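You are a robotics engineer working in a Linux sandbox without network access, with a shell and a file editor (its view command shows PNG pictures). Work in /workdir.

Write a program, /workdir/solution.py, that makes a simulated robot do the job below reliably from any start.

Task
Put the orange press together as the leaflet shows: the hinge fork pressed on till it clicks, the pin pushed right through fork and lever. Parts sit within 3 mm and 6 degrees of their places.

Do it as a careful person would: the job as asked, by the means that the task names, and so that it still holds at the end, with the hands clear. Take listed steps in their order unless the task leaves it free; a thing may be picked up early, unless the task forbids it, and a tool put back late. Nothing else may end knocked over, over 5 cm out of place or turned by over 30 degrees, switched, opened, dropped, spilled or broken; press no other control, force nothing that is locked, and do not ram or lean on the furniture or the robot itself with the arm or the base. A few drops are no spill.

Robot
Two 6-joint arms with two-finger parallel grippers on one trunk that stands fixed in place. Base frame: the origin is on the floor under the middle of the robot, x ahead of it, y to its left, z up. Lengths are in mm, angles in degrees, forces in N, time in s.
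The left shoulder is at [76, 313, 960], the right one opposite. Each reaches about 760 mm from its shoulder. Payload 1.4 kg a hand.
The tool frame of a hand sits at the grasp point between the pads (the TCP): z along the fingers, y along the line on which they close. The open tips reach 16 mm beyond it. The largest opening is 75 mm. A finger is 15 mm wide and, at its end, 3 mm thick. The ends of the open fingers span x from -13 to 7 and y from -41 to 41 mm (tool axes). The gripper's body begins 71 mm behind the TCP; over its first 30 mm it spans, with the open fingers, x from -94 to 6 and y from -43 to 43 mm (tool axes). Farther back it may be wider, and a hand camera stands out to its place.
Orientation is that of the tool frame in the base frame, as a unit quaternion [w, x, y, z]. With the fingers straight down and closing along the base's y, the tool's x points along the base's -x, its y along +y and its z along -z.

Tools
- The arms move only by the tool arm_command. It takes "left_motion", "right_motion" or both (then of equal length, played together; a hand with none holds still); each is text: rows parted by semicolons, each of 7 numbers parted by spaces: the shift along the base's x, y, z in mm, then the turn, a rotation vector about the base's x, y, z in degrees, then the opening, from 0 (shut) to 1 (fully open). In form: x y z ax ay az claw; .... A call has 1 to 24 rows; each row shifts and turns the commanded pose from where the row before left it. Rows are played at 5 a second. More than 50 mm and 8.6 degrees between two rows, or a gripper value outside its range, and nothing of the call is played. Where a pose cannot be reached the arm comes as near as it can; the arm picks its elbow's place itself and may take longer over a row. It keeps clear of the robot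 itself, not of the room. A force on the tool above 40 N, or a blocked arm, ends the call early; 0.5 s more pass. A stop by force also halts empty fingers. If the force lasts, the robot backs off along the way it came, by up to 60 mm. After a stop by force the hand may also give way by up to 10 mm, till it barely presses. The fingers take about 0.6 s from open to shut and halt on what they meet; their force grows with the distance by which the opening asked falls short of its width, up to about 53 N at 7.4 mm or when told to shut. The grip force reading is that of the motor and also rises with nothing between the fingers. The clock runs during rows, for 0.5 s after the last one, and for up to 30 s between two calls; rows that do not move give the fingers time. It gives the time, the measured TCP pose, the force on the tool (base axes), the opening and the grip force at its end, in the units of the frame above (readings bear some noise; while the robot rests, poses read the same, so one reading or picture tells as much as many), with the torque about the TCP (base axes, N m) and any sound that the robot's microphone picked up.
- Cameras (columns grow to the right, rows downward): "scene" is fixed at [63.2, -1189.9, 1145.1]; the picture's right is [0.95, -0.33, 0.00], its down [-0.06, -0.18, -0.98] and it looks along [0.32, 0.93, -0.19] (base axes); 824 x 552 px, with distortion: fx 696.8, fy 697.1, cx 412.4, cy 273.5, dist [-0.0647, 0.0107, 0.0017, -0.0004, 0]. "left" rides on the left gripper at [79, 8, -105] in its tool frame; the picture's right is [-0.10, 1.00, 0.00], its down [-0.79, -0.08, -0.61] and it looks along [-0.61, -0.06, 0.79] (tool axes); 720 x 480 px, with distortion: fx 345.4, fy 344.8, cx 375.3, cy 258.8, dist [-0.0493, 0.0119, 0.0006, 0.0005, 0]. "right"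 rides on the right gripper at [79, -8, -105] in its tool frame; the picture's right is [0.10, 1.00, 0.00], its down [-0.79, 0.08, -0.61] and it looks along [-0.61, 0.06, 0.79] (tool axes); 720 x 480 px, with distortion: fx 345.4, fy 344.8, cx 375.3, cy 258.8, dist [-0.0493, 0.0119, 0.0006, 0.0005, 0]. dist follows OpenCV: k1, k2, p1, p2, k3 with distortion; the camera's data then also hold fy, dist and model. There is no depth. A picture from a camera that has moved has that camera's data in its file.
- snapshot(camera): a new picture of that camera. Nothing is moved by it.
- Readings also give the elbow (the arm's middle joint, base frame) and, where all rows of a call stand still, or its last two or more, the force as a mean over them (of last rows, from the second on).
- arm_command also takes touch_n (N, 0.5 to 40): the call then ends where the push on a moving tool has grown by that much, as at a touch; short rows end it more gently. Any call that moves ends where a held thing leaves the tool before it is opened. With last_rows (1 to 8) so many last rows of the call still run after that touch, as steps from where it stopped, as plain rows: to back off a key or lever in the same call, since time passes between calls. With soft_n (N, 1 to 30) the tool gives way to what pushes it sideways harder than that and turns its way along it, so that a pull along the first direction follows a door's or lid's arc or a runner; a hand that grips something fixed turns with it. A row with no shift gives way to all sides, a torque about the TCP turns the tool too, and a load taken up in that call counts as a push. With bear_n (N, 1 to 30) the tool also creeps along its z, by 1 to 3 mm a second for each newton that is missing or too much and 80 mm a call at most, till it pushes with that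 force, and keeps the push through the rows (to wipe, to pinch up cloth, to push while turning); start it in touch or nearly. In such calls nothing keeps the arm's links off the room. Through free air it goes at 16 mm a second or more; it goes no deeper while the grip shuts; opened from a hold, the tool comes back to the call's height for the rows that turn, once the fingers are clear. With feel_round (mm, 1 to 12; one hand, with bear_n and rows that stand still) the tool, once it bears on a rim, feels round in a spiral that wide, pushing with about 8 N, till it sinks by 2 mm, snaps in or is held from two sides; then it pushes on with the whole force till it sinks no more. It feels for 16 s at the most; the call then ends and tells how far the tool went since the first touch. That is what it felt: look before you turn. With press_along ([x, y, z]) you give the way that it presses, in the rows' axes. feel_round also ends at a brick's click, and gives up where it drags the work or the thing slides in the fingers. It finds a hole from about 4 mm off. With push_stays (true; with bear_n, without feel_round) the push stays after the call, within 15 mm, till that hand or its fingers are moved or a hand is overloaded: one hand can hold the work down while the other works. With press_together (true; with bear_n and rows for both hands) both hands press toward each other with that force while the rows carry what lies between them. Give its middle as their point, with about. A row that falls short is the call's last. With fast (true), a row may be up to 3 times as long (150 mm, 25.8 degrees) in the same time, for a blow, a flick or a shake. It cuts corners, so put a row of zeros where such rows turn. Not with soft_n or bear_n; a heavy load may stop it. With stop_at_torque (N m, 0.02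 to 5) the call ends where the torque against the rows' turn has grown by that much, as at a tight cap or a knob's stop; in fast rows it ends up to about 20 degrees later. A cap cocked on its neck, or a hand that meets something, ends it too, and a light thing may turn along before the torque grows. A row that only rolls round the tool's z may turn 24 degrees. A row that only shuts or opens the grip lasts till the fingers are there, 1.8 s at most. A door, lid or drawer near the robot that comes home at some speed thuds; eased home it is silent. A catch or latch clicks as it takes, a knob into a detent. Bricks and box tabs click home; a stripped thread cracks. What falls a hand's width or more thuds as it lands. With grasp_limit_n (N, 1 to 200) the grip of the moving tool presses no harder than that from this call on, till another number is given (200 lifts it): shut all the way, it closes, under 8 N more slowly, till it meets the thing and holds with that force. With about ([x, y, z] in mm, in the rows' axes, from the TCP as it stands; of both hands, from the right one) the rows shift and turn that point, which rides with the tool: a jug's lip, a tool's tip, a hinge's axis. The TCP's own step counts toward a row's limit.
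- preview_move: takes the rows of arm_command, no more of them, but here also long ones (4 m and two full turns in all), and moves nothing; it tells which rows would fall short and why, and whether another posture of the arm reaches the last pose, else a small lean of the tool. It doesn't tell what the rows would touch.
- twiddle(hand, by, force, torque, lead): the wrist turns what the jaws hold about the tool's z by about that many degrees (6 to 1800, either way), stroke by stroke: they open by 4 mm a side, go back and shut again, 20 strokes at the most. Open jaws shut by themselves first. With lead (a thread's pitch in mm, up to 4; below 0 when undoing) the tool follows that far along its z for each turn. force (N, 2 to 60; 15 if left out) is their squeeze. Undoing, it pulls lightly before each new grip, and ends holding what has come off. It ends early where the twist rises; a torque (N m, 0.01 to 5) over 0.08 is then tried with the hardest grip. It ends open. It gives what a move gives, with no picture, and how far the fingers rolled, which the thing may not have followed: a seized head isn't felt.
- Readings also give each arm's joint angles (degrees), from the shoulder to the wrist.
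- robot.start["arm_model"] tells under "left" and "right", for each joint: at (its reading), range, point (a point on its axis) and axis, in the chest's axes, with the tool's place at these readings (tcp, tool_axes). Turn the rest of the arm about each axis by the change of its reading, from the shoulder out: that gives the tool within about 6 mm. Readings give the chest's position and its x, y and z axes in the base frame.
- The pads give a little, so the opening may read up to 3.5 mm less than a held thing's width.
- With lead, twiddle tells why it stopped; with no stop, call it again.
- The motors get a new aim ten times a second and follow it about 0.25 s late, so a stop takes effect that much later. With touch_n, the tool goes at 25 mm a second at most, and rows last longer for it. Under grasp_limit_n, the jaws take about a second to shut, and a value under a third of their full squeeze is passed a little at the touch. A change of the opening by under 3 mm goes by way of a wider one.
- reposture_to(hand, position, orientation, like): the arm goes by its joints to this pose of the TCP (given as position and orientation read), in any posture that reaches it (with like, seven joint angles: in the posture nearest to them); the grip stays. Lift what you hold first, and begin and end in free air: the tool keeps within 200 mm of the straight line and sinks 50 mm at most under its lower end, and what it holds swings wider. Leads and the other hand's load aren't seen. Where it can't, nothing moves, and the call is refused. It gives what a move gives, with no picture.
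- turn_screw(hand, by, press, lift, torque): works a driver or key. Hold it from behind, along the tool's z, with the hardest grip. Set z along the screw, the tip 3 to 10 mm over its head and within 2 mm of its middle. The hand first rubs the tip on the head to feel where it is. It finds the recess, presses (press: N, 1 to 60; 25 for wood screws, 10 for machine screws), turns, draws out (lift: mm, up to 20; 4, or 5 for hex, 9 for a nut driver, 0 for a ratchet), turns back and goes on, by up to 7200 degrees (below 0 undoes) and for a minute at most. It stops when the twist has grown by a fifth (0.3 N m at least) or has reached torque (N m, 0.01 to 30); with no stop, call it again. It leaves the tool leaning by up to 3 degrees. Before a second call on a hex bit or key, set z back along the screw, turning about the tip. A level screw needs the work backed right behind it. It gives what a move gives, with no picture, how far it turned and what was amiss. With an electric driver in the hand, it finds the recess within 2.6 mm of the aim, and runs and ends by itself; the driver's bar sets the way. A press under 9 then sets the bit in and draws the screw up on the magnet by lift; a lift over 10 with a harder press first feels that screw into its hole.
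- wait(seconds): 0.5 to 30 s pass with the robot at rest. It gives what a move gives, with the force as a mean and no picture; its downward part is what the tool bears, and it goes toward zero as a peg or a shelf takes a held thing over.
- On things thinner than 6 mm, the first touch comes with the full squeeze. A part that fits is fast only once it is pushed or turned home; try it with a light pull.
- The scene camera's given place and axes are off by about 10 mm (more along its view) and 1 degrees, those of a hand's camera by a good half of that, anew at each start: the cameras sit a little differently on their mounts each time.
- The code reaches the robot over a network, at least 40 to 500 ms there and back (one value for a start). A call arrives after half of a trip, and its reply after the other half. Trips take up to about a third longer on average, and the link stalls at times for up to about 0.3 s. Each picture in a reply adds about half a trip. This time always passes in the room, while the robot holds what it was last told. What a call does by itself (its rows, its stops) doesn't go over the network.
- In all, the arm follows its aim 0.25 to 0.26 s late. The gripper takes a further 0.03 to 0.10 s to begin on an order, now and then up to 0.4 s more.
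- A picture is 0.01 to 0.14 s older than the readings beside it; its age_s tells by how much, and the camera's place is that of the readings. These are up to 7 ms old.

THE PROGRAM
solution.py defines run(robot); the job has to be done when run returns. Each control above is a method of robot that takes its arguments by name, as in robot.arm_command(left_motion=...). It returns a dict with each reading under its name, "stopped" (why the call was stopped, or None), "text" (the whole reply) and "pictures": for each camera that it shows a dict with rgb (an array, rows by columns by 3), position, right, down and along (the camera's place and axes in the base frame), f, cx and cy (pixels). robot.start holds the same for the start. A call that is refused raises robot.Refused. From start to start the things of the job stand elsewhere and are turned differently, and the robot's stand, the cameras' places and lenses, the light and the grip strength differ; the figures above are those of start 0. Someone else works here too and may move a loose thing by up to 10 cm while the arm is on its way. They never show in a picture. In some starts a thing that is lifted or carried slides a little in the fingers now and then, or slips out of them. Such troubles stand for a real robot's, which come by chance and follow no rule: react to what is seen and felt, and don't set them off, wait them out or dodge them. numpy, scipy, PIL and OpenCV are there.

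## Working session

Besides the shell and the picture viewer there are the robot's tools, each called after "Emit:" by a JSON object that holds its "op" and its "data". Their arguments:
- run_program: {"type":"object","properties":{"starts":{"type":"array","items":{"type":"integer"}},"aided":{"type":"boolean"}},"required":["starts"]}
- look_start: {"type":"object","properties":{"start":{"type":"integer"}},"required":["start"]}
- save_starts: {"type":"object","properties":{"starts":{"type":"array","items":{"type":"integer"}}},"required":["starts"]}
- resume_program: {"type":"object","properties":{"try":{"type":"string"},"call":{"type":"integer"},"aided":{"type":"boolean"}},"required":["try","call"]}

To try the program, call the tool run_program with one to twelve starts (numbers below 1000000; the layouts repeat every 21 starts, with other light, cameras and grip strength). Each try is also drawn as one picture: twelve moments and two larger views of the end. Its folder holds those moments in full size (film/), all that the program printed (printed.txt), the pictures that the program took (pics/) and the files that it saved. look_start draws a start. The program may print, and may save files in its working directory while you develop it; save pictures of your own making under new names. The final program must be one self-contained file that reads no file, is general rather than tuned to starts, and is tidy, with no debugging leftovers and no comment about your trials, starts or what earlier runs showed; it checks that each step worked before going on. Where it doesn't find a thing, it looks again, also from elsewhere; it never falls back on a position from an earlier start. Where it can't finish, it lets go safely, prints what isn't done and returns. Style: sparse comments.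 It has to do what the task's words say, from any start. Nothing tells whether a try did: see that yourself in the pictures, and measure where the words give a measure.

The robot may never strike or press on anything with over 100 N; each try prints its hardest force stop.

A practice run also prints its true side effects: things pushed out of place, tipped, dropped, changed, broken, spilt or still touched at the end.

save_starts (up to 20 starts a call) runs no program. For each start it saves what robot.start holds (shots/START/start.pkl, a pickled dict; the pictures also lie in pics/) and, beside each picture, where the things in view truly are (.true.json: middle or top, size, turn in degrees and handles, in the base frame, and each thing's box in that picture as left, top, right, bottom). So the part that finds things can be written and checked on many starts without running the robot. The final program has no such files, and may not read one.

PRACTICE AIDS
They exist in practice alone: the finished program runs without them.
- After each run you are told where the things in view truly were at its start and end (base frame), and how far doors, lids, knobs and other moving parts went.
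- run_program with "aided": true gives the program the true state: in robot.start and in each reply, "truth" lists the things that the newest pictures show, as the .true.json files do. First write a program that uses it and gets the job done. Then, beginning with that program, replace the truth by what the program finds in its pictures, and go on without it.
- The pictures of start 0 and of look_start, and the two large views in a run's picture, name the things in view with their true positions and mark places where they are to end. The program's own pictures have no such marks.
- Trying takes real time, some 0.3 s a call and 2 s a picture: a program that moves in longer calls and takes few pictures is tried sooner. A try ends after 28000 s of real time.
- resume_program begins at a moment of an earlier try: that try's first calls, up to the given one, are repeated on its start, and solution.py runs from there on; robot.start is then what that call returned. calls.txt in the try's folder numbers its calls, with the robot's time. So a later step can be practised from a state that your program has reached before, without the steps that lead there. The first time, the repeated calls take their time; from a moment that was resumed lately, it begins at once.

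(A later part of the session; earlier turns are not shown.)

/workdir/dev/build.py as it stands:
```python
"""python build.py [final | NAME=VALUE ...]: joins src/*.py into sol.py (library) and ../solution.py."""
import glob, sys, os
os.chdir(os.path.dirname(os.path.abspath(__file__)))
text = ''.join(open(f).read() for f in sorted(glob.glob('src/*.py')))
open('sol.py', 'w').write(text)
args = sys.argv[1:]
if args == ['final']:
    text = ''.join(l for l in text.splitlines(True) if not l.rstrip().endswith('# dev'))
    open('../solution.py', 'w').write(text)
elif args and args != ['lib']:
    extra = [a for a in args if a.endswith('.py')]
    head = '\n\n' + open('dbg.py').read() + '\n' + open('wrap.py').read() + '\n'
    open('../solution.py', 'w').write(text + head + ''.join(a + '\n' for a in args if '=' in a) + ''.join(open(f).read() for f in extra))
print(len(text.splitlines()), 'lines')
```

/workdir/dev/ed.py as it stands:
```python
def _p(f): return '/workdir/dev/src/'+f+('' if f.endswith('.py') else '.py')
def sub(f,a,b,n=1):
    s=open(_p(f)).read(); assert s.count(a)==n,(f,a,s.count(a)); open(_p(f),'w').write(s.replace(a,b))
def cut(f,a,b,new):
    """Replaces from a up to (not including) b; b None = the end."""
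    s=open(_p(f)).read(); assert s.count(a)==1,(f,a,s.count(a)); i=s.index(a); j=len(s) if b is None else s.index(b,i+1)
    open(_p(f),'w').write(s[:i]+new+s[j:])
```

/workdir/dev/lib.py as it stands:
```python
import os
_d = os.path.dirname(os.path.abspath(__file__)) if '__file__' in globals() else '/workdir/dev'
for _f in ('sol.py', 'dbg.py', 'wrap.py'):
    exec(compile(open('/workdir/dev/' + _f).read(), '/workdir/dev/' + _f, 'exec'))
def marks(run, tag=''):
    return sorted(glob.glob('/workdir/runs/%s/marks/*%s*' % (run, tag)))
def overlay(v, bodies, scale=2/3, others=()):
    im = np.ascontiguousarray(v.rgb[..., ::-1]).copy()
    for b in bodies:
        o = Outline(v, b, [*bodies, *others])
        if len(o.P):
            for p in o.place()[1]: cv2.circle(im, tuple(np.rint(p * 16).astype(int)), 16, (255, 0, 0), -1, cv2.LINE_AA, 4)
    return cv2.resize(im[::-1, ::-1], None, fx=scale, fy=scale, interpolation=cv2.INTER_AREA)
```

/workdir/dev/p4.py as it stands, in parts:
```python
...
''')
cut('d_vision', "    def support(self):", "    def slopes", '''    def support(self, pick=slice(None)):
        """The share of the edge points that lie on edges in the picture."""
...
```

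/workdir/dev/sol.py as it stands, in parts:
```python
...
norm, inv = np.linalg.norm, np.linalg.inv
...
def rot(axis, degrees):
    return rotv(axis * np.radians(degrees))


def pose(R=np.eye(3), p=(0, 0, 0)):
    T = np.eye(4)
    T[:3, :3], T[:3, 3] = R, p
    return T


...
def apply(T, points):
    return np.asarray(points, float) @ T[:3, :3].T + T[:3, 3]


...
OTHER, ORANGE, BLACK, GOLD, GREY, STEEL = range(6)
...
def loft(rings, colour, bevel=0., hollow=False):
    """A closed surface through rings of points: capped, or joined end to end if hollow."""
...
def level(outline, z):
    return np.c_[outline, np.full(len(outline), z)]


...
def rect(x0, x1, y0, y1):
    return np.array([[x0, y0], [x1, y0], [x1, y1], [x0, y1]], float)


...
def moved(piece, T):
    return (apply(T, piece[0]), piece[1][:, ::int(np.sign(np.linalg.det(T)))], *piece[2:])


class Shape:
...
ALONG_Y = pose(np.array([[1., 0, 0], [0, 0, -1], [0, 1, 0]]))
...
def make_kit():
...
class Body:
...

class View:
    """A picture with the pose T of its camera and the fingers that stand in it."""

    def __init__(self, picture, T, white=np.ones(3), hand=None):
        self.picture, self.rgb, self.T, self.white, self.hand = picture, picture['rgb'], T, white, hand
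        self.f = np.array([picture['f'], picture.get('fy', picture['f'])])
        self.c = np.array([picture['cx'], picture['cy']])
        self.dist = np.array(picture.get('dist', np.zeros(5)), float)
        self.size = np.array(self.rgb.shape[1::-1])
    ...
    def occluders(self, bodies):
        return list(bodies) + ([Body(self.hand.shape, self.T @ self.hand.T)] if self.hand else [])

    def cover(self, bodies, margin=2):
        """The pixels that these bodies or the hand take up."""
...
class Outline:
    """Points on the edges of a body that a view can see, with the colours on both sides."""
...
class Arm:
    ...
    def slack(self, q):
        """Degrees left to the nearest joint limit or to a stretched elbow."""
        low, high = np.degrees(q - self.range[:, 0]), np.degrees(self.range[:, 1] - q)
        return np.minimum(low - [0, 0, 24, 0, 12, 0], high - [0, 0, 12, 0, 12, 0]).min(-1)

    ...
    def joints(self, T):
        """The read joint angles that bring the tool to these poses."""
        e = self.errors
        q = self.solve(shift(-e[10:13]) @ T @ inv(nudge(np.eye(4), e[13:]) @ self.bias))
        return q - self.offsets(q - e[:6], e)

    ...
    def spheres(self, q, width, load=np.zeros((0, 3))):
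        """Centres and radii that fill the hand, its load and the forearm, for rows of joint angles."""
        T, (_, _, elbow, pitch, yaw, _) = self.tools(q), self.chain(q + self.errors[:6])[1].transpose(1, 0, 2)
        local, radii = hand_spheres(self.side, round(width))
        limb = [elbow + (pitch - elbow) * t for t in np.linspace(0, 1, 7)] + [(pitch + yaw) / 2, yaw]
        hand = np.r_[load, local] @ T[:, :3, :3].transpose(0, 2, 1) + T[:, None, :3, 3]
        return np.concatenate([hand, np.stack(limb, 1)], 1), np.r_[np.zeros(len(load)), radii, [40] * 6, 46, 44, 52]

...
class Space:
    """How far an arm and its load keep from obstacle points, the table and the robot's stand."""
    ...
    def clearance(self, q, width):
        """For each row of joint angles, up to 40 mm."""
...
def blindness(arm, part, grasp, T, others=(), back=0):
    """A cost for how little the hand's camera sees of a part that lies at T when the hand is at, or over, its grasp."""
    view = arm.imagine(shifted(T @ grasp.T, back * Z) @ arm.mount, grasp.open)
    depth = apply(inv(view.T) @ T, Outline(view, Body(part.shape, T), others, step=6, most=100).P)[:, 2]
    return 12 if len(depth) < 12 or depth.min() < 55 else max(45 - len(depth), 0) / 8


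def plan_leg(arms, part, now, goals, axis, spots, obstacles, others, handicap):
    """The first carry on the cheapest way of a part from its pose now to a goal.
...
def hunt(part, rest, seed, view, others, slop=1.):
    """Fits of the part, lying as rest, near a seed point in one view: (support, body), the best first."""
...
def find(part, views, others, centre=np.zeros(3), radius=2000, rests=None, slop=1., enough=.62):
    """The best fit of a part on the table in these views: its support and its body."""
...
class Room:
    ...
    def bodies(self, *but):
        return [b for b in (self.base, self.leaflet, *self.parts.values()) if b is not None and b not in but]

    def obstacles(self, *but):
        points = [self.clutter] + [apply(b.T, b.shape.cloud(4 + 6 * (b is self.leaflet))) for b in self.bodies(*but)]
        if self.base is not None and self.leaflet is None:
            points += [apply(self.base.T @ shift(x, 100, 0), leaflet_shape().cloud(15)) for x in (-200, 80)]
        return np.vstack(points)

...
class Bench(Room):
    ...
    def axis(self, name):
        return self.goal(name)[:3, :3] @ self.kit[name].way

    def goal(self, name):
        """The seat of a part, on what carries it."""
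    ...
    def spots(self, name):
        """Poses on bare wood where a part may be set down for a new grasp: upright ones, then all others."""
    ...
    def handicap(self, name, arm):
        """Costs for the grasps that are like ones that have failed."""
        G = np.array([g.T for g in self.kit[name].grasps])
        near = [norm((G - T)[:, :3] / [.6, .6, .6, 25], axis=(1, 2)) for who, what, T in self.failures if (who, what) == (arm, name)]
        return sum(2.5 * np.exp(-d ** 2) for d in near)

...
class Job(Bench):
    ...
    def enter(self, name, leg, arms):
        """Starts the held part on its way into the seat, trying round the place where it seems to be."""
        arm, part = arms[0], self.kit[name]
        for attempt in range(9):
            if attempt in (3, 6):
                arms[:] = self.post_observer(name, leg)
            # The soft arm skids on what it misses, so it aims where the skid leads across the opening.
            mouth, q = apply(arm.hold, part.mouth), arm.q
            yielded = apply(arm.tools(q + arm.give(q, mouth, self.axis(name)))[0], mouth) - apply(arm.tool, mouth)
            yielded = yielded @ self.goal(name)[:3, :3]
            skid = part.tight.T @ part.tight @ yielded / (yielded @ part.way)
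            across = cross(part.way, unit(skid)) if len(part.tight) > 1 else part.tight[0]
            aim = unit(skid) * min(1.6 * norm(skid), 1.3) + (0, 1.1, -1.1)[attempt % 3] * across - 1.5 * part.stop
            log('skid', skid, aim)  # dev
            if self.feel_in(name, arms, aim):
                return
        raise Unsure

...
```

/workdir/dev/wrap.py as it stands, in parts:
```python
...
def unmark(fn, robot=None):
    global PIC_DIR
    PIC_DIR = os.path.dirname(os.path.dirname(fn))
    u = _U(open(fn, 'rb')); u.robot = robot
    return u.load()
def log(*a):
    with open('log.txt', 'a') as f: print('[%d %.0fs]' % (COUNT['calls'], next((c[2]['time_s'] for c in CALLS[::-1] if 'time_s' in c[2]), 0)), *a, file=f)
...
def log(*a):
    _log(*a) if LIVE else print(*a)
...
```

View /tmp/b.png

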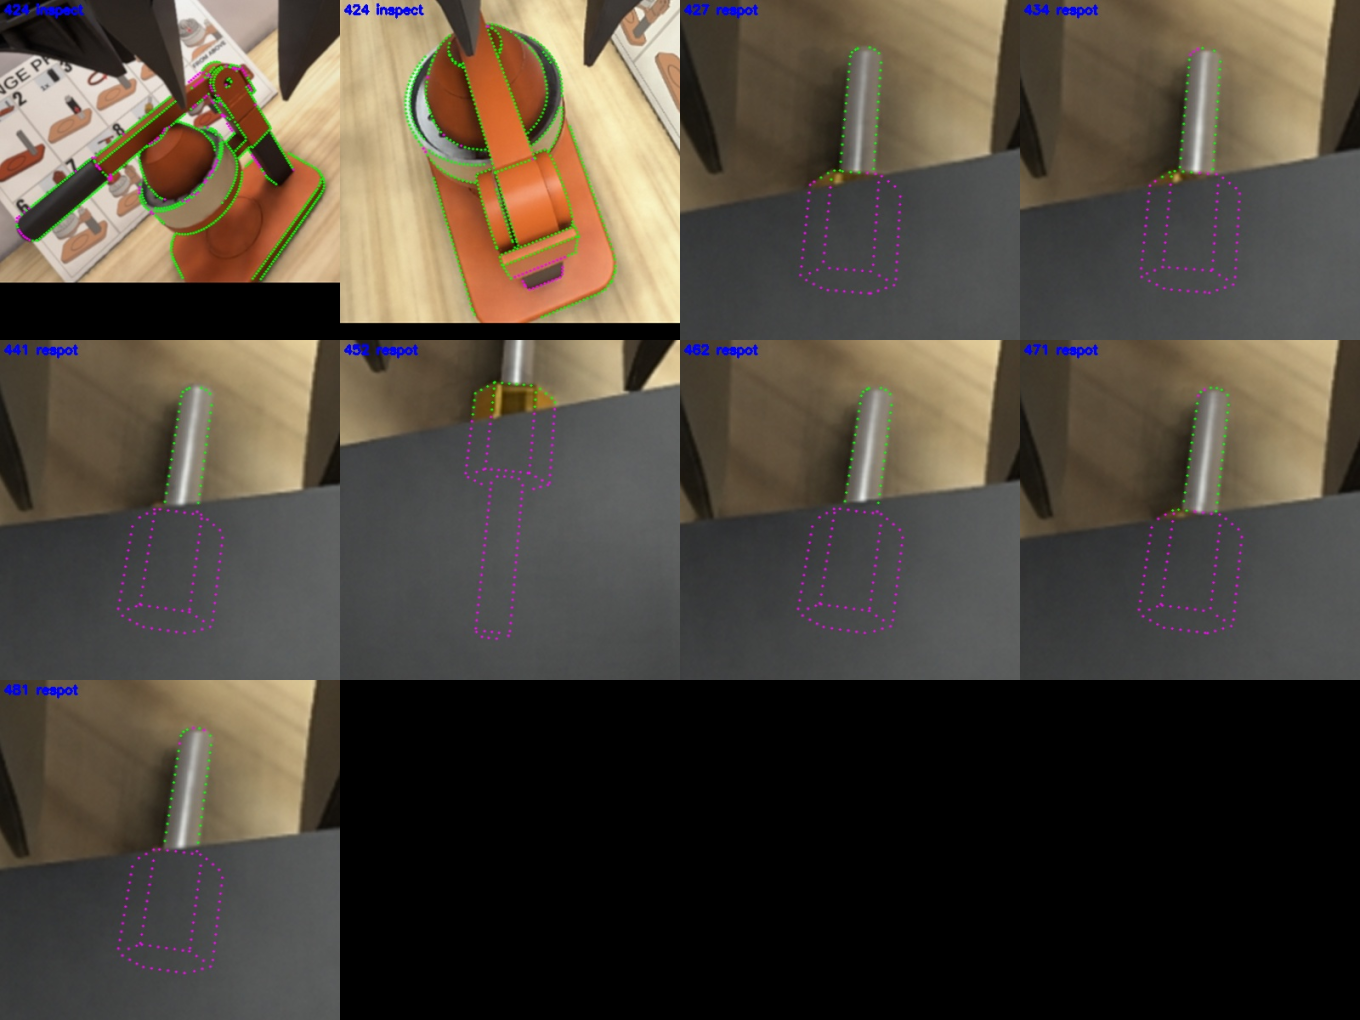

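```bash
cd /workdir/dev && cat > t14.py <<'EOF'
import glob,re,sys
part=sys.argv[1]; idx={'fork':0,'lever':5,'pin':5}[part]
for f in sorted(glob.glob('/workdir/runs/02[2-9]*/log.txt')):
    L=open(f).read().splitlines(); cur=None; out=[]
    for i,l in enumerate(L):
        m=re.search(r'\] leg (\w+) (\w+) hops (\d).*grasp (.*)',l)
        if m: cur=m.group(1); g=m.group(2)[0]+' '+re.sub(r'\s+',' ',m.group(4))
        if cur==part and '] entered' in l:
            ms=re.findall(r'(\d\.\d\d)/(\d+)',L[i-1]); n=len(ms)//2
            out.append(l.split('entered ')[1].split(' [')[0]+' '+re.sub(r'\s+',' ',l[l.index('[',2):l.index(']',l.index('[',2))+1]))
            hold=sum(int(b) for a,b in ms[:n-1]); fk=(ms[idx][1], ms[n+idx][1])
    if out: print(f.split('/')[-2][:3],f.split('/')[-2][9:], g, 'holder sees',hold,'fork',fk, len(out), out[-1])
EOF
python t14.py lever; python t14.py pin
```

```text
022 12 r [ 0. -19.3 8.4] [-1. 0. 0.] [ 0. 0.6 -0.8] 0.0 3.0 holder sees 58 fork ('0', '105') 1 0 -15.2 [9.8 0.9 0. ]
022 17 r [ 0. -17.5 9. ] [-1. 0. 0.] [ 0. 0.5 -0.9] 0.0 0.8 holder sees 327 fork ('133', '160') 1 0 -17.3 [6.1 0.7 0. ]
022 18 l [ 0. -20.7 7.4] [-1. 0. 0.] [ 0. 0.8 -0.6] 0.0 0.8 holder sees 280 fork ('53', '130') 1 0 -27.9 [10.9 0.9 0. ]
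022 20 l [ 0. -19.3 8. ] [1. 0. 0.] [ 0. 0.5 -0.9] 0.0 3.0 holder sees 171 fork ('0', '114') 1 0 -28.6 [11.8 0.7 0. ]
022 33 r [ 0. -19.3 8.4] [-1. 0. 0.] [ 0. 0.6 -0.8] 0.0 3.0 holder sees 52 fork ('0', '109') 1 0.8 -13.5 [13. 0.2 0. ]
022 37 r [ 0. -17.5 9. ] [-1. 0. 0.] [ 0. 0.5 -0.9] 0.0 0.8 holder sees 202 fork ('156', '15') 1 2.2 -16.0 [-0.6 -0.6 0. ]
022 88 l [ 0. -19.3 8.4] [-1. 0. 0.] [ 0. 0.6 -0.8] 0.0 0.8 holder sees 54 fork ('0', '128') 1 0 -17.8 [8.7 0.8 0. ]
023 119 r [ 0. -11. 8.2] [-1. 0. 0.] [ 0. -0.2 -1. ] 0.0 0.0 holder sees 4 fork ('0', '131') 9 2.2 -7.1 [2.1 1.5 0. ]
023 42 r [ 0. -19.3 8.4] [-1. 0. 0.] [ 0. 0.6 -0.8] 0.0 3.0 holder sees 28 fork ('0', '123') 1 0 -24.2 [9.5 0.7 0. ]
023 43 r [ 0. -17.5 9. ] [-1. 0. 0.] [ 0. 0.5 -0.9] 0.0 0.8 holder sees 246 fork ('151', '45') 1 2.2 -13.2 [-2.8 -0.7 0. ]
023 44 r [ 0. -17.5 9. ] [-1. 0. 0.] [ 0. 0.5 -0.9] 0.0 0.8 holder sees 256 fork ('184', '7') 1 0 -8.2 [-2.3 0.8 0. ]
023 45 r [ 0. -17.5 9. ] [-1. 0. 0.] [ 0. 0.5 -0.9] 0.0 0.8 holder sees 280 fork ('122', '73') 1 0 -6.9 [-2. 0.8 0. ]
023 47 r [ 0. -17.5 9. ] [-1. 0. 0.] [ 0. 0.5 -0.9] 3.0 0.8 holder sees 221 fork ('168', '0') 1 0 -13.2 [-1.5 0.8 0. ]
023 48 r [ 0. -19.3 8.4] [-1. 0. 0.] [ 0. 0.6 -0.8] 0.0 3.0 holder sees 73 fork ('0', '110') 2 0 -30.1 [13.1 1.1 0. ]
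023 49 l [ 0. -20.7 7.4] [-1. 0. 0.] [ 0. 0.8 -0.6] 0.0 0.8 holder sees 68 fork ('0', '100') 1 0 -24.8 [10.9 0.7 0. ]
023 50 l [ 0. -19.3 8.4] [-1. 0. 0.] [ 0. 0.6 -0.8] 0.0 0.8 holder sees 233 fork ('18', '205') 1 0 -14.5 [9.3 0.9 0. ]
023 51 l [ 0. -19.3 8.4] [-1. 0. 0.] [ 0. 0.6 -0.8] 0.0 3.0 holder sees 41 fork ('0', '118') 1 0 -24.4 [11.8 0.9 0. ]
022 12 r [ 0. -19.3 8.4] [-1. 0. 0.] [ 0. 0.6 -0.8] 0.0 3.0 holder sees 766 fork ('51', '86') 1 0 -9.5 [-0.1 0. -1. ]
022 17 r [ 0. -17.5 9. ] [-1. 0. 0.] [ 0. 0.5 -0.9] 0.0 0.8 holder sees 895 fork ('34', '75') 1 0 -11.3 [ 0.5 0. -0.4]
022 18 l [ 0. -20.7 7.4] [-1. 0. 0.] [ 0. 0.8 -0.6] 0.0 0.8 holder sees 741 fork ('60', '86') 1 2.2 -9.4 [-0.7 0. -1.2]
022 20 l [ 0. -19.3 8. ] [1. 0. 0.] [ 0. 0.5 -0.9] 0.0 3.0 holder sees 506 fork ('145', '111') 2 0 -8.0 [ 0.1 0. -0.3]
022 33 r [ 0. -19.3 8.4] [-1. 0. 0.] [ 0. 0.6 -0.8] 0.0 3.0 holder sees 752 fork ('41', '84') 1 0 -9.8 [-0.2 0. -0.6]
022 37 r [ 0. -17.5 9. ] [-1. 0. 0.] [ 0. 0.5 -0.9] 0.0 0.8 holder sees 831 fork ('38', '66') 1 0 -10.9 [ 0. 0. -0.2]
022 88 l [ 0. -19.3 8.4] [-1. 0. 0.] [ 0. 0.6 -0.8] 0.0 0.8 holder sees 819 fork ('36', '94') 1 0 -9.1 [ 0.6 0. -1.1]
023 42 r [ 0. -19.3 8.4] [-1. 0. 0.] [ 0. 0.6 -0.8] 0.0 3.0 holder sees 780 fork ('36', '91') 1 0 -9.0 [-0.4 0. -0.9]
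023 43 r [ 0. -17.5 9. ] [-1. 0. 0.] [ 0. 0.5 -0.9] 0.0 0.8 holder sees 901 fork ('29', '29') 1 0 -6.3 [0.7 0. 0.7]
023 44 r [ 0. -17.5 9. ] [-1. 0. 0.] [ 0. 0.5 -0.9] 0.0 0.8 holder sees 931 fork ('33', '90') 1 0 -10.8 [0.3 0. 0. ]
023 45 r [ 0. -17.5 9. ] [-1. 0. 0.] [ 0. 0.5 -0.9] 0.0 0.8 holder sees 884 fork ('30', '87') 1 0 -8.1 [-0.5 0. -0.6]
023 47 r [ 0. -17.5 9. ] [-1. 0. 0.] [ 0. 0.5 -0.9] 3.0 0.8 holder sees 437 fork ('123', '138') 1 1.5 -7.4 [ 0.9 0. -0.5]
023 48 r [ 0. -19.3 8.4] [-1. 0. 0.] [ 0. 0.6 -0.8] 0.0 3.0 holder sees 723 fork ('30', '87') 1 0 -9.2 [ 0.4 0. -0.6]
023 49 l [ 0. -20.7 7.4] [-1. 0. 0.] [ 0. 0.8 -0.6] 0.0 0.8 holder sees 769 fork ('65', '99') 1 0 -9.3 [ 0.5 0. -0.3]
023 50 l [ 0. -19.3 8.4] [-1. 0. 0.] [ 0. 0.6 -0.8] 0.0 0.8 holder sees 858 fork ('41', '94') 1 0 -11.8 [ 0.3 0. -0.5]
023 51 l [ 0. -19.3 8.4] [-1. 0. 0.] [ 0. 0.6 -0.8] 0.0 3.0 holder sees 683 fork ('53', '91') 2 0 -6.0 [ 0.4 0. -0.5]
```

```bash
cd /workdir/dev && cat > p5.py <<'EOF'
from ed import *
sub('d_vision', "([Body(self.hand.shape, self.T @ self.hand.T)] if self.hand else [])", "([Body(self.hand.shape, self.T @ self.hand.T), STAND] if self.hand else [])")
sub('d_vision', "class View:", '''STAND = Body(Shape(moved(loft([level(rect(60, 159, 805, 853), y) for y in np.linspace(-450, 450, 13)], OTHER), ALONG_Y)), np.eye(4))


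class View:''')
sub('j_job', "(0, 1.1, -1.1)[attempt % 3] * across", "sidestep * across")
sub('j_job', "for attempt in range(9):", "for attempt, sidestep in enumerate((0, 1.1, -1.1, 0, -2.2, 2.2, 0, 1.1, -1.1)):")
EOF
python p5.py && python build.py lib && cat > t15.py <<'EOF'
exec(open('lib.py').read())
print(STAND.shape.V.min(0), STAND.shape.V.max(0))
ims=[]
for f in marks('023_start119','seek_pin')[:9]:
    job, views, place = unmark(f)
    job.kit = make_kit()
    v = views[-1]
    im = np.ascontiguousarray(v.rgb[..., ::-1]).copy()
    m = v.cover([]) > 0
    im[m] = im[m] * .6 + np.array([0, 100, 0])
    score, body = find(job.kit['pin'], views, job.bodies(), place, 330)
    print(f[-20:], score, body and apply(body.T, body.shape.middle))
    ims.append(cv2.resize(im, None, fx=.6, fy=.6))
cv2.imwrite('/tmp/a.png', np.vstack([np.hstack(ims[i:i+3]) for i in range(0,9,3)]))
job = unmark(marks('023_start119','plan_pin')[0]); job.kit = make_kit()
name='pin'; part, body, goal = job.kit[name], job.parts[name], job.goal(name)
leg = plan_leg(job.arms, part, body.T, [goal @ S for S in part.alike], job.axis(name), job.spots(name), job.obstacles(body), job.bodies(body), lambda arm: job.handicap(name, arm))
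print(leg.arm.side, leg.hops, leg.cost, leg.grasp.T)
EOF
python t15.py
```

```text
2036 lines
[  60. -450.  805.] [159. 450. 853.]
21_seek_pin_c430.pkl 0.6212241558872383 [ 169.7 -165.5  748.8]
22_seek_pin_c432.pkl 0.8959939283790961 [ 204.2 -176.5  749.1]
24_seek_pin_c437.pkl 0.8793616022285035 [ 170.3 -166.3  748.7]
25_seek_pin_c439.pkl 0.5868149603050722 [ 170.3 -165.7  748.5]
27_seek_pin_c444.pkl 0.6013476172011095 [ 204.2 -175.1  749. ]
28_seek_pin_c446.pkl 0.4182853493472337 [ 206.3 -172.8  749. ]
29_seek_pin_c448.pkl 0.6586622631757565 [ 204.7 -175.7  748.8]
30_seek_pin_c450.pkl 0.598504107992332 [ 169.8 -166.7  748.2]
32_seek_pin_c455.pkl 0.5662251331222385 [ 203.5 -174.5  748.8]
right 2 17.743156 [[  0.   -1.    0.    0. ]
 [ -1.    0.   -0.2 -11. ]
 [  0.2   0.   -1.    8.2]
 [  0.    0.    0.    1. ]]
```

View /tmp/a.png

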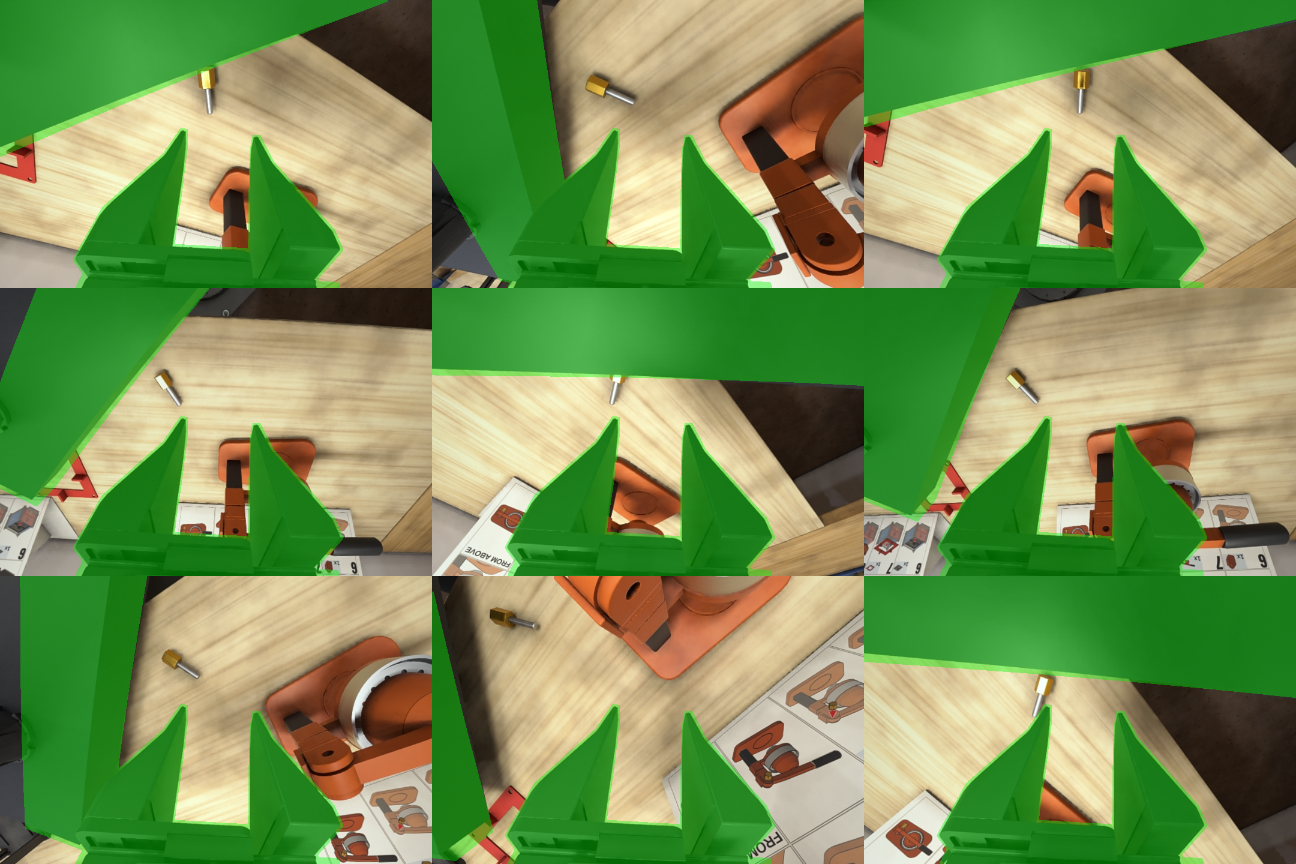

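```bash
cd /workdir/dev && cat > t16.py <<'EOF'
exec(open('lib.py').read())
for f in marks('023_start119','seek_pin')[:12]:
    job, views, place = unmark(f)
    job.kit = make_kit(); part = job.kit['pin']
    v = views[-1]
    r = hunt(part, part.rests[0], np.array([190,-173,749.]), v, job.bodies())
    print(f[-8:], [('%.2f' % s, apply(b.T, b.shape.middle), len(Outline(v,b,job.bodies()).P)) for s,b in r[:3]])
job = unmark(marks('023_start119','plan_pin')[0]); job.kit = make_kit()
name='pin'; part, body, goal = job.kit[name], job.parts[name], job.goal(name)
print(body.T)
for arm in job.arms:
    space = Space(arm, job.obstacles(body))
    for g in part.grasps:
        T = body.T @ g.T
        if T[2,2] > -.25: continue
        tips = apply(T, np.array([(x, y * (g.open / 2 + 3), 16) for x in (-5.5, 7.1) for y in (-1, 1)]))
        if tips[:,2].min() < 738.5: continue
        q = arm.joints(T)
        if arm.slack(q)[0] < 0: continue
        print(arm.side, g.T[:3,3], 'z', T[:3,2].round(2), 'x', T[:3,0].round(2), 'slack %.0f' % arm.slack(q)[0], 'room %.1f' % space.clearance(q, g.open)[0], 'cam', (T @ arm.mount)[:3,3], [blindness(arm, part, g, body.T, job.bodies(body), b) for b in (0, 55)])
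EOF
python t16.py
```

```text
c430.pkl [('0.70', array([ 204. , -175.6,  748.9]), 68), ('0.62', array([ 169.8, -165.5,  748.8]), 41), ('0.36', array([ 181.9, -187.4,  749. ]), 50)]
c432.pkl [('0.90', array([ 204.1, -176.5,  749.1]), 85), ('0.60', array([ 169.7, -166.3,  748.9]), 84), ('0.35', array([ 175.7, -181.2,  749.1]), 85)]
c437.pkl [('0.86', array([ 170.3, -166.1,  748.8]), 45), ('0.68', array([ 204.8, -175.4,  749. ]), 68), ('0.34', array([ 184.9, -188.3,  749. ]), 67)]
c439.pkl [('0.48', array([ 204.2, -175. ,  749.1]), 57), ('0.33', array([ 170.2, -164.9,  749. ]), 53), ('0.15', array([ 183.3, -187.2,  749. ]), 64)]
c444.pkl [('0.59', array([ 204.2, -175.1,  749. ]), 41), ('0.32', array([ 204.2, -159.5,  749. ]), 40), ('0.18', array([ 169.9, -164.6,  749. ]), 17)]
c446.pkl [('0.50', array([ 205.3, -174.8,  748.9]), 60), ('0.32', array([ 170.7, -165.3,  749. ]), 60), ('0.31', array([ 206.3, -174.6,  749. ]), 59)]
c448.pkl [('0.71', array([ 204.8, -175.3,  749.1]), 76), ('0.66', array([ 169.8, -167.1,  748.8]), 73), ('0.40', array([ 175.5, -182.9,  748.9]), 64)]
c450.pkl [('0.89', array([ 204.3, -178.4,  748.6]), 93), ('0.73', array([ 170.3, -167.5,  748.6]), 81), ('0.40', array([ 172.2, -164.5,  749. ]), 82)]
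c455.pkl [('0.55', array([ 203.4, -174.5,  748.8]), 66), ('0.50', array([ 168.8, -165.1,  748.8]), 50), ('0.27', array([ 176.7, -185.2,  749. ]), 53)]
c457.pkl [('0.23', array([ 203.4, -175.3,  749. ]), 12), ('0.16', array([ 215.6, -149.2,  749. ]), 20), ('0.00', array([ 192.3, -155.3,  749. ]), 0)]
c459.pkl [('0.94', array([ 205.5, -176.7,  749.1]), 69), ('0.71', array([ 171. , -165.9,  748.8]), 56), ('0.27', array([ 190.6, -154.8,  749. ]), 67)]
c465.pkl [('0.50', array([ 204.5, -174.4,  748.9]), 46), ('0.24', array([ 194.9, -155.2,  749. ]), 44), ('0.24', array([ 170.3, -164.4,  749. ]), 21)]
[[  -0.3    1.     0.   198.8]
 [  -1.    -0.3    0.  -175.7]
 [   0.    -0.     1.   748.7]
 [   0.     0.     0.     1. ]]
left [  0.  -12.5   7.5] z [-0. -0. -1.] x [-1.   0.3  0. ] slack 20 room -12.6 cam [ 109.9 -136.2  871.9] [12, 12]
left [  0.  -16.    8.2] z [ 0.2 -0.1 -1. ] x [ 0.9 -0.3  0.2] slack 2 room -35.3 cam [ 240.8 -199.9  885.2] [0.0, 0.0]
left [  0.  -14.    8.5] z [ 0.2 -0.1 -1. ] x [-0.9  0.3 -0.2] slack 35 room -26.0 cam [  90.5 -130.3  856.5] [12, 12]
left [  0.  -17.6   8.3] z [ 0.3 -0.1 -0.9] x [ 0.9 -0.3  0.3] slack 4 room -40.0 cam [ 217.1 -192.6  894.4] [0.0, 0.0]
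left [  0.  -15.7   9. ] z [ 0.3 -0.1 -0.9] x [-0.9  0.3 -0.3] slack 46 room -26.0 cam [  73.9 -125.2  837.7] [0.0, 12]
left [  0.  -19.3   8. ] z [ 0.5 -0.1 -0.9] x [ 0.8 -0.2  0.5] slack 6 room -40.0 cam [ 192.1 -184.9  898.9] [0.0, 0.0]
left [  0.  -17.5   9. ] z [ 0.5 -0.1 -0.9] x [-0.8  0.2 -0.5] slack 48 room -26.0 cam [  60.6 -121.2  815.8] [0.0, 12]
left [  0.  -20.8   7.2] z [ 0.6 -0.2 -0.8] x [ 0.7 -0.2  0.6] slack 7 room -41.7 cam [ 166.8 -177.   898.6] [0.0, 0.0]
left [  0.  -19.3   8.4] z [ 0.6 -0.2 -0.8] x [-0.7  0.2 -0.6] slack 39 room -26.0 cam [  51.1 -118.3  791.7] [0.625, 12]
left [  0.  -22.    5.8] z [ 0.7 -0.2 -0.6] x [ 0.6 -0.2  0.8] slack 6 room -52.0 cam [ 142.1 -169.4  893.5] [2.75, 0.0]
left [  0.  -20.7   7.4] z [ 0.7 -0.2 -0.6] x [-0.6  0.2 -0.8] slack 29 room -33.1 cam [  46.  -116.8  766. ] [1.375, 12]
left [ 0.  15.5  8.5] z [ 0.2 -0.1 -1. ] x [-0.9  0.3 -0.2] slack 26 room -26.0 cam [ 118.7 -139.   856.5] [12, 12]
left [ 0.  11.9  8.3] z [ 0.3 -0.1 -0.9] x [ 0.9 -0.3  0.3] slack 1 room -40.0 cam [ 245.2 -201.3  894.4] [0.0, 0.0]
left [ 0.  13.8  9. ] z [ 0.3 -0.1 -0.9] x [-0.9  0.3 -0.3] slack 40 room -26.0 cam [ 102.  -133.9  837.6] [0.0, 12]
left [ 0.  10.2  8. ] z [ 0.5 -0.1 -0.9] x [ 0.8 -0.2  0.5] slack 2 room -40.0 cam [ 220.3 -193.6  898.9] [0.0, 0.0]
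left [ 0. 12.  9.] z [ 0.5 -0.1 -0.9] x [-0.8  0.2 -0.5] slack 49 room -26.0 cam [  88.7 -129.9  815.8] [0.0, 12]
left [0.  8.7 7.2] z [ 0.6 -0.2 -0.8] x [ 0.7 -0.2  0.6] slack 2 room -40.0 cam [ 195.  -185.7  898.6] [0.0, 0.0]
left [ 0.  10.2  8.4] z [ 0.6 -0.2 -0.8] x [-0.7  0.2 -0.6] slack 40 room -26.0 cam [  79.3 -127.   791.7] [0.0, 0.0]
left [0.  7.5 5.8] z [ 0.7 -0.2 -0.6] x [ 0.6 -0.2  0.8] slack 1 room -52.0 cam [ 170.3 -178.1  893.5] [0.0, 0.0]
left [0.  8.8 7.4] z [ 0.7 -0.2 -0.6] x [-0.6  0.2 -0.8] slack 30 room -33.1 cam [  74.2 -125.5  766. ] [0.125, 0.0]
right [ 0.  -5.   5.8] z [-0.7  0.2 -0.6] x [-0.6  0.2  0.8] slack 33 room -49.2 cam [ 219.1 -186.2  879.2] [0.0, 0.0]
right [ 0.  -6.2  7.2] z [-0.6  0.2 -0.8] x [-0.7  0.2  0.6] slack 42 room -46.3 cam [ 196.9 -179.4  883.4] [0.0, 0.0]
right [ 0.  -7.7  8. ] z [-0.5  0.1 -0.9] x [-0.8  0.3  0.5] slack 33 room -27.5 cam [ 174.2 -172.3  883.2] [0.0, 0.0]
right [ 0.  -9.4  8.3] z [-0.3  0.1 -0.9] x [-0.9  0.3  0.3] slack 26 room -5.7 cam [ 151.9 -165.5  878.8] [0.0, 0.0]
right [  0.  -13.    8.5] z [-0.2  0.1 -1. ] x [ 0.9 -0.3 -0.2] slack 6 room -21.0 cam [ 278.1 -195.3  843. ] [0.0, 0.0]
right [  0.  -11.    8.2] z [-0.2  0.1 -1. ] x [-0.9  0.3  0.2] slack 18 room 1.1 cam [ 130.6 -158.9  870.1] [12, 3.375]
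right [  0.  -14.5   7.5] z [-0. -0. -1.] x [ 1.  -0.3 -0. ] slack 4 room -26.7 cam [ 261.1 -190.   857.1] [0.0, 0.0]
right [  0.  -12.5   7.5] z [-0. -0. -1.] x [-1.   0.3  0. ] slack 12 room -12.6 cam [ 111.3 -153.   857.4] [12, 12]
right [  0.  -16.    8.2] z [ 0.2 -0.1 -1. ] x [ 0.9 -0.3  0.2] slack 2 room -35.3 cam [ 241.8 -184.   869.8] [0.0, 0.0]
right [  0.  -14.    8.5] z [ 0.2 -0.1 -1. ] x [-0.9  0.3 -0.2] slack 6 room -26.0 cam [  94.2 -147.8  843.4] [0.0, 12]
right [  0.  -17.6   8.3] z [ 0.3 -0.1 -0.9] x [ 0.9 -0.3  0.3] slack 3 room -40.0 cam [ 220.7 -177.4  878.6] [0.0, 0.0]
right [  0.  -15.7   9. ] z [ 0.3 -0.1 -0.9] x [-0.9  0.3 -0.3] slack 3 room -26.0 cam [  79.6 -143.3  826.2] [0.0, 12]
right [  0.  -19.3   8. ] z [ 0.5 -0.1 -0.9] x [ 0.8 -0.2  0.5] slack 5 room -40.0 cam [ 198.3 -170.5  883.2] [0.0, 0.0]
right [  0.  -17.5   9. ] z [ 0.5 -0.1 -0.9] x [-0.8  0.2 -0.5] slack 1 room -26.0 cam [  68.1 -139.8  806.5] [0.0, 12]
right [  0.  -20.8   7.2] z [ 0.6 -0.2 -0.8] x [ 0.7 -0.2  0.6] slack 10 room -52.0 cam [ 175.6 -163.5  883.4] [0.0, 0.0]
right [  0.  -19.3   8.4] z [ 0.6 -0.2 -0.8] x [-0.7  0.2 -0.6] slack 1 room -26.0 cam [  60.  -137.4  784.7] [0.375, 0.0]
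right [  0.  -22.    5.8] z [ 0.7 -0.2 -0.6] x [ 0.6 -0.2  0.8] slack 17 room -52.0 cam [ 153.4 -156.7  879.3] [0.0, 0.0]
right [  0.  -20.7   7.4] z [ 0.7 -0.2 -0.6] x [-0.6  0.2 -0.8] slack 4 room -33.0 cam [  55.9 -136.2  761.6] [2.125, 12]
right [ 0.  24.5  5.8] z [-0.7  0.2 -0.6] x [-0.6  0.2  0.8] slack 28 room -47.2 cam [ 247.3 -194.9  879.1] [0.0, 0.0]
right [ 0.  23.3  7.2] z [-0.6  0.2 -0.8] x [-0.7  0.2  0.6] slack 38 room -53.5 cam [ 225.1 -188.1  883.3] [0.0, 0.0]
right [ 0.  21.8  8. ] z [-0.5  0.1 -0.9] x [-0.8  0.3  0.5] slack 40 room -52.0 cam [ 202.4 -181.1  883.2] [0.0, 0.0]
right [ 0.  20.1  8.3] z [-0.3  0.1 -0.9] x [-0.9  0.3  0.3] slack 32 room -36.5 cam [ 180.  -174.2  878.7] [0.0, 0.0]
right [ 0.  18.5  8.2] z [-0.2  0.1 -1. ] x [-0.9  0.3  0.2] slack 24 room -8.2 cam [ 158.8 -167.6  870. ] [0.0, 0.0]
right [ 0.  15.   7.5] z [-0. -0. -1.] x [ 1.  -0.3 -0. ] slack 6 room -23.7 cam [ 289.3 -198.7  857. ] [0.0, 0.0]
right [ 0.  17.   7.5] z [-0. -0. -1.] x [-1.   0.3  0. ] slack 16 room -12.6 cam [ 139.5 -161.7  857.4] [12, 1.0]
right [ 0.  13.5  8.2] z [ 0.2 -0.1 -1. ] x [ 0.9 -0.3  0.2] slack 2 room -35.3 cam [ 270.  -192.7  869.7] [0.0, 0.0]
right [ 0.  15.5  8.5] z [ 0.2 -0.1 -1. ] x [-0.9  0.3 -0.2] slack 10 room -26.0 cam [ 122.4 -156.5  843.3] [0.0, 12]
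right [ 0.  11.9  8.3] z [ 0.3 -0.1 -0.9] x [ 0.9 -0.3  0.3] slack 1 room -40.0 cam [ 248.9 -186.2  878.5] [0.0, 0.0]
right [ 0.  13.8  9. ] z [ 0.3 -0.1 -0.9] x [-0.9  0.3 -0.3] slack 5 room -26.0 cam [ 107.8 -152.   826.2] [0.0, 12]
right [ 0.  10.2  8. ] z [ 0.5 -0.1 -0.9] x [ 0.8 -0.2  0.5] slack 3 room -40.0 cam [ 226.5 -179.2  883.1] [0.0, 0.0]
right [ 0. 12.  9.] z [ 0.5 -0.1 -0.9] x [-0.8  0.2 -0.5] slack 1 room -26.0 cam [  96.3 -148.5  806.4] [0.0, 12]
right [0.  8.7 7.2] z [ 0.6 -0.2 -0.8] x [ 0.7 -0.2  0.6] slack 6 room -52.0 cam [ 203.8 -172.2  883.4] [0.0, 0.0]
right [0.  7.5 5.8] z [ 0.7 -0.2 -0.6] x [ 0.6 -0.2  0.8] slack 12 room -52.0 cam [ 181.6 -165.4  879.3] [0.0, 0.0]
```

```bash
cd /workdir/dev && cat > t17.py <<'EOF'
exec(open('lib.py').read())
job = unmark(marks('023_start119','plan_pin')[0]); job.kit = make_kit()
name='pin'; part, body, goal = job.kit[name], job.parts[name], job.goal(name)
arm = job.arms[1]
full = Space(arm, job.obstacles(body)); bare = Space(arm, job.obstacles(body, *[job.parts[n] for n in job.seated]))
for g in part.grasps:
    for yaw in (0, -25, 25, -45, 45):
        T = body.T @ g.T
        T = pose(rot(Z, yaw) @ T[:3,:3], T[:3,3])
        if T[2,2] > -.25: continue
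        T0 = body.T @ g.T
        tips = apply(T0, np.array([(x, y * (g.open / 2 + 3), 16) for x in (-5.5, 7.1) for y in (-1, 1)]))
        if tips[:,2].min() < 738.5: continue
        q = arm.joints(T)
        if arm.slack(q)[0] < 3: continue
        c, r = arm.spheres(q, g.open)
        keep = c[0,:,2] > 790
        def room(space):
            C, R = c[0][keep], r[keep]
            x,y,z = C.T
            return np.minimum(space.tree.query(C)[0] - 2.5, np.hypot(np.maximum(x - 162, 0), np.maximum(z - 855, 0))) - R
        d = room(full); k = d.argmin()
        if max(d[k], room(bare).min()) > -6:
            print(yaw, g.T[:3,3], 'z', T[:3,2].round(2), 'slack %.0f' % arm.slack(q)[0], 'room %.1f bare %.1f' % (d[k], room(bare).min()), 'sphere', c[0][keep][k], r[keep][k], apply(inv(T), c[0][keep][k]))
EOF
python t17.py
```

```text
-45 [ 0.  -6.3  7.4] z [-0.4  0.7 -0.6] slack 6 room 0.0 bare 0.0 sphere [ 158.9 -181.8  854.3] 0.0 [-81.   34.  -56.1]
-25 [ 0.  -5.   5.8] z [-0.6  0.5 -0.6] slack 37 room 3.9 bare 16.2 sphere [ 354.1 -275.1  886.1] 46.0 [ -18.5   32.3 -227.3]
-45 [ 0.  -5.   5.8] z [-0.4  0.7 -0.6] slack 23 room 7.4 bare 7.4 sphere [ 169.4 -224.7  791.6] 0.0 [  7.1 -45.5 -49. ]
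45 [ 0.  -5.   5.8] z [-0.7 -0.4 -0.6] slack 20 room 9.0 bare 14.2 sphere [377.1 -70.  876.8] 46.0 [ -41.2    6.4 -240. ]
-45 [ 0.  -7.7  8.4] z [-0.3  0.6 -0.8] slack 8 room -5.6 bare -5.6 sphere [ 177.4 -206.3  852.1] 21.0 [-43.9  28.  -87. ]
-25 [ 0.  -6.2  7.2] z [-0.5  0.4 -0.8] slack 29 room 12.4 bare 17.5 sphere [ 329.4 -264.   836.8] 52.0 [ -71.4   24.6 -166.1]
25 [ 0.  -6.2  7.2] z [-0.6 -0.1 -0.8] slack 34 room -17.1 bare 4.0 sphere [ 358.3 -141.8  831.5] 52.0 [ -79.9    9.  -166.2]
-45 [ 0.  -6.2  7.2] z [-0.3  0.6 -0.8] slack 17 room 3.0 bare 3.0 sphere [ 165.  -218.2  798.1] 0.0 [  7.1 -45.5 -49. ]
45 [ 0.  -6.2  7.2] z [-0.6 -0.3 -0.8] slack 30 room 15.0 bare 32.0 sphere [340.9 -92.1 830.8] 52.0 [ -81.     3.  -166.3]
-25 [ 0.  -7.7  8. ] z [-0.4  0.3 -0.9] slack 22 room 5.6 bare 11.9 sphere [ 315.9 -247.6  866.3] 52.0 [ -67.9   28.3 -166.2]
25 [ 0.  -7.7  8. ] z [-0.5 -0.1 -0.9] slack 41 room 1.3 bare 14.6 sphere [ 340.6 -141.3  860.7] 52.0 [ -79.4   11.2 -166.3]
-45 [ 0.  -7.7  8. ] z [-0.2  0.4 -0.9] slack 11 room 0.0 bare 0.0 sphere [ 161.8 -207.   794.7] 0.0 [  5.3 -42.  -40.6]
45 [ 0.  -7.7  8. ] z [-0.4 -0.2 -0.9] slack 41 room 18.9 bare 18.9 sphere [ 179.6 -188.2  896.3] 26.0 [  85.   -8. -112.]
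0 [ 0.  -9.4  8.3] z [-0.3  0.1 -0.9] slack 26 room -5.7 bare 4.8 sphere [ 317.  -187.6  888. ] 52.0 [ -73.1   23.1 -166.3]
-25 [ 0.  -9.4  8.3] z [-0.3  0.2 -0.9] slack 16 room 5.0 bare 5.0 sphere [ 167.  -213.4  805.7] 0.0 [  7.1 -45.5 -49. ]
25 [ 0.  -9.4  8.3] z [-0.3 -0.1 -0.9] slack 32 room 10.5 bare 10.5 sphere [ 150.  -186.1  891.5] 26.0 [  85.   -8. -112.]
-45 [ 0.  -9.4  8.3] z [-0.2  0.3 -0.9] slack 7 room 0.0 bare 0.0 sphere [ 161.9 -212.1  795.4] 0.0 [ -7.1 -43.1 -43.3]
45 [ 0.  -9.4  8.3] z [-0.3 -0.2 -0.9] slack 35 room 10.5 bare 10.5 sphere [ 156.8 -198.9  891.5] 26.0 [  85.   -8. -112.]
0 [  0.  -11.    8.2] z [-0.2  0.1 -1. ] slack 18 room 1.1 bare 1.1 sphere [ 124.9 -160.8  882.1] 26.0 [  85.   -8. -112.]
-25 [  0.  -11.    8.2] z [-0.1  0.1 -1. ] slack 11 room 0.0 bare 0.0 sphere [ 161.2 -209.2  815.3] 0.0 [  5.7 -45.5 -58.1]
25 [  0.  -11.    8.2] z [-0.2 -0.  -1. ] slack 23 room 1.1 bare 1.1 sphere [ 125.9 -188.7  882.1] 26.0 [  85.   -8. -112.]
45 [  0.  -11.    8.2] z [-0.1 -0.1 -1. ] slack 26 room 1.1 bare 1.1 sphere [ 135.2 -209.1  882.1] 26.0 [  85.   -8. -112.]
-25 [ 0.  24.5  5.8] z [-0.6  0.5 -0.6] slack 41 room 6.7 bare 10.8 sphere [ 383.5 -285.6  885.1] 46.0 [ -20.5   31.8 -228.5]
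-45 [ 0.  24.5  5.8] z [-0.4  0.7 -0.6] slack 31 room 40.8 bare 40.8 sphere [ 202.8 -230.6  791.5] 0.0 [  7.1 -39.5 -49. ]
45 [ 0.  24.5  5.8] z [-0.7 -0.4 -0.6] slack 16 room -17.0 bare -3.7 sphere [407.6 -81.7 876.6] 46.0 [ -41.7    2.6 -240.4]
-45 [ 0.  21.8  8.4] z [-0.3  0.6 -0.8] slack 13 room 9.4 bare 9.4 sphere [ 171.4 -178.5  855.9] 0.0 [-83.3  41.3 -58.8]
-25 [ 0.  23.3  7.2] z [-0.5  0.4 -0.8] slack 36 room 1.0 bare 8.0 sphere [ 360.  -274.   919.9] 46.0 [ -19.9   25.  -231.4]
-45 [ 0.  23.3  7.2] z [-0.3  0.6 -0.8] slack 24 room 36.5 bare 36.5 sphere [ 198.5 -224.1  798. ] 0.0 [  7.1 -39.5 -49. ]
45 [ 0.  23.3  7.2] z [-0.6 -0.3 -0.8] slack 27 room -15.4 bare 26.9 sphere [ 370.2 -102.6  830.7] 52.0 [ -81.2    0.9 -166.3]
-25 [ 0. 20.  9.] z [-0.4  0.3 -0.9] slack 4 room 0.0 bare 0.0 sphere [ 158.9 -183.5  850.4] 0.0 [-83.3  41.3 -58.8]
-45 [ 0. 20.  9.] z [-0.2  0.4 -0.9] slack 12 room 0.0 bare 0.0 sphere [ 161.9 -163.2  850.4] 0.0 [-83.3  41.3 -58.8]
-25 [ 0.  21.8  8. ] z [-0.4  0.3 -0.9] slack 29 room -6.4 bare 2.9 sphere [ 344.2 -258.4  865.5] 52.0 [ -69.5   26.8 -166.2]
-45 [ 0.  21.8  8. ] z [-0.2  0.4 -0.9] slack 18 room 31.4 bare 31.4 sphere [ 193.4 -216.9  802.7] 0.0 [  7.1 -39.5 -49. ]
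45 [ 0.  21.8  8. ] z [-0.4 -0.2 -0.9] slack 38 room -4.2 bare 21.1 sphere [ 354.9 -108.7  859.7] 52.0 [ -81.4    1.5 -166.4]
-25 [ 0.  20.1  8.3] z [-0.3  0.2 -0.9] slack 22 room -9.2 bare 3.3 sphere [ 326.7 -239.2  890.3] 52.0 [ -66.    29.9 -166.3]
25 [ 0.  20.1  8.3] z [-0.3 -0.1 -0.9] slack 38 room -4.4 bare 1.7 sphere [ 347.4 -152.6  885.8] 52.0 [ -79.8   10.7 -166.4]
-45 [ 0.  20.1  8.3] z [-0.2  0.3 -0.9] slack 14 room 21.2 bare 21.2 sphere [ 192.1 -148.7  891.4] 26.0 [  85.   -8. -112.]
45 [ 0.  20.1  8.3] z [-0.3 -0.2 -0.9] slack 40 room 13.7 bare 17.1 sphere [ 335.2 -116.8  885.2] 52.0 [ -81.6    2.2 -166.4]
0 [ 0.  18.5  8.2] z [-0.2  0.1 -1. ] slack 24 room -8.2 bare 1.1 sphere [ 320.  -187.8  907.8] 52.0 [ -72.8   23.7 -166.4]
-25 [ 0.  18.5  8.2] z [-0.1  0.1 -1. ] slack 17 room 1.1 bare 1.1 sphere [ 163.9 -143.9  882.1] 26.0 [  85.   -8. -112.]
25 [ 0.  18.5  8.2] z [-0.2 -0.  -1. ] slack 28 room 1.1 bare 1.1 sphere [ 154.1 -197.4  882.1] 26.0 [  85.   -8. -112.]
-45 [ 0.  18.5  8.2] z [-0.1  0.1 -1. ] slack 11 room 6.4 bare 6.4 sphere [ 179.9 -128.1  882.1] 26.0 [  85.   -8. -112.]
45 [ 0.  18.5  8.2] z [-0.1 -0.1 -1. ] slack 30 room 1.1 bare 1.1 sphere [ 163.4 -217.8  882.1] 26.0 [  85.   -8. -112.]
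```

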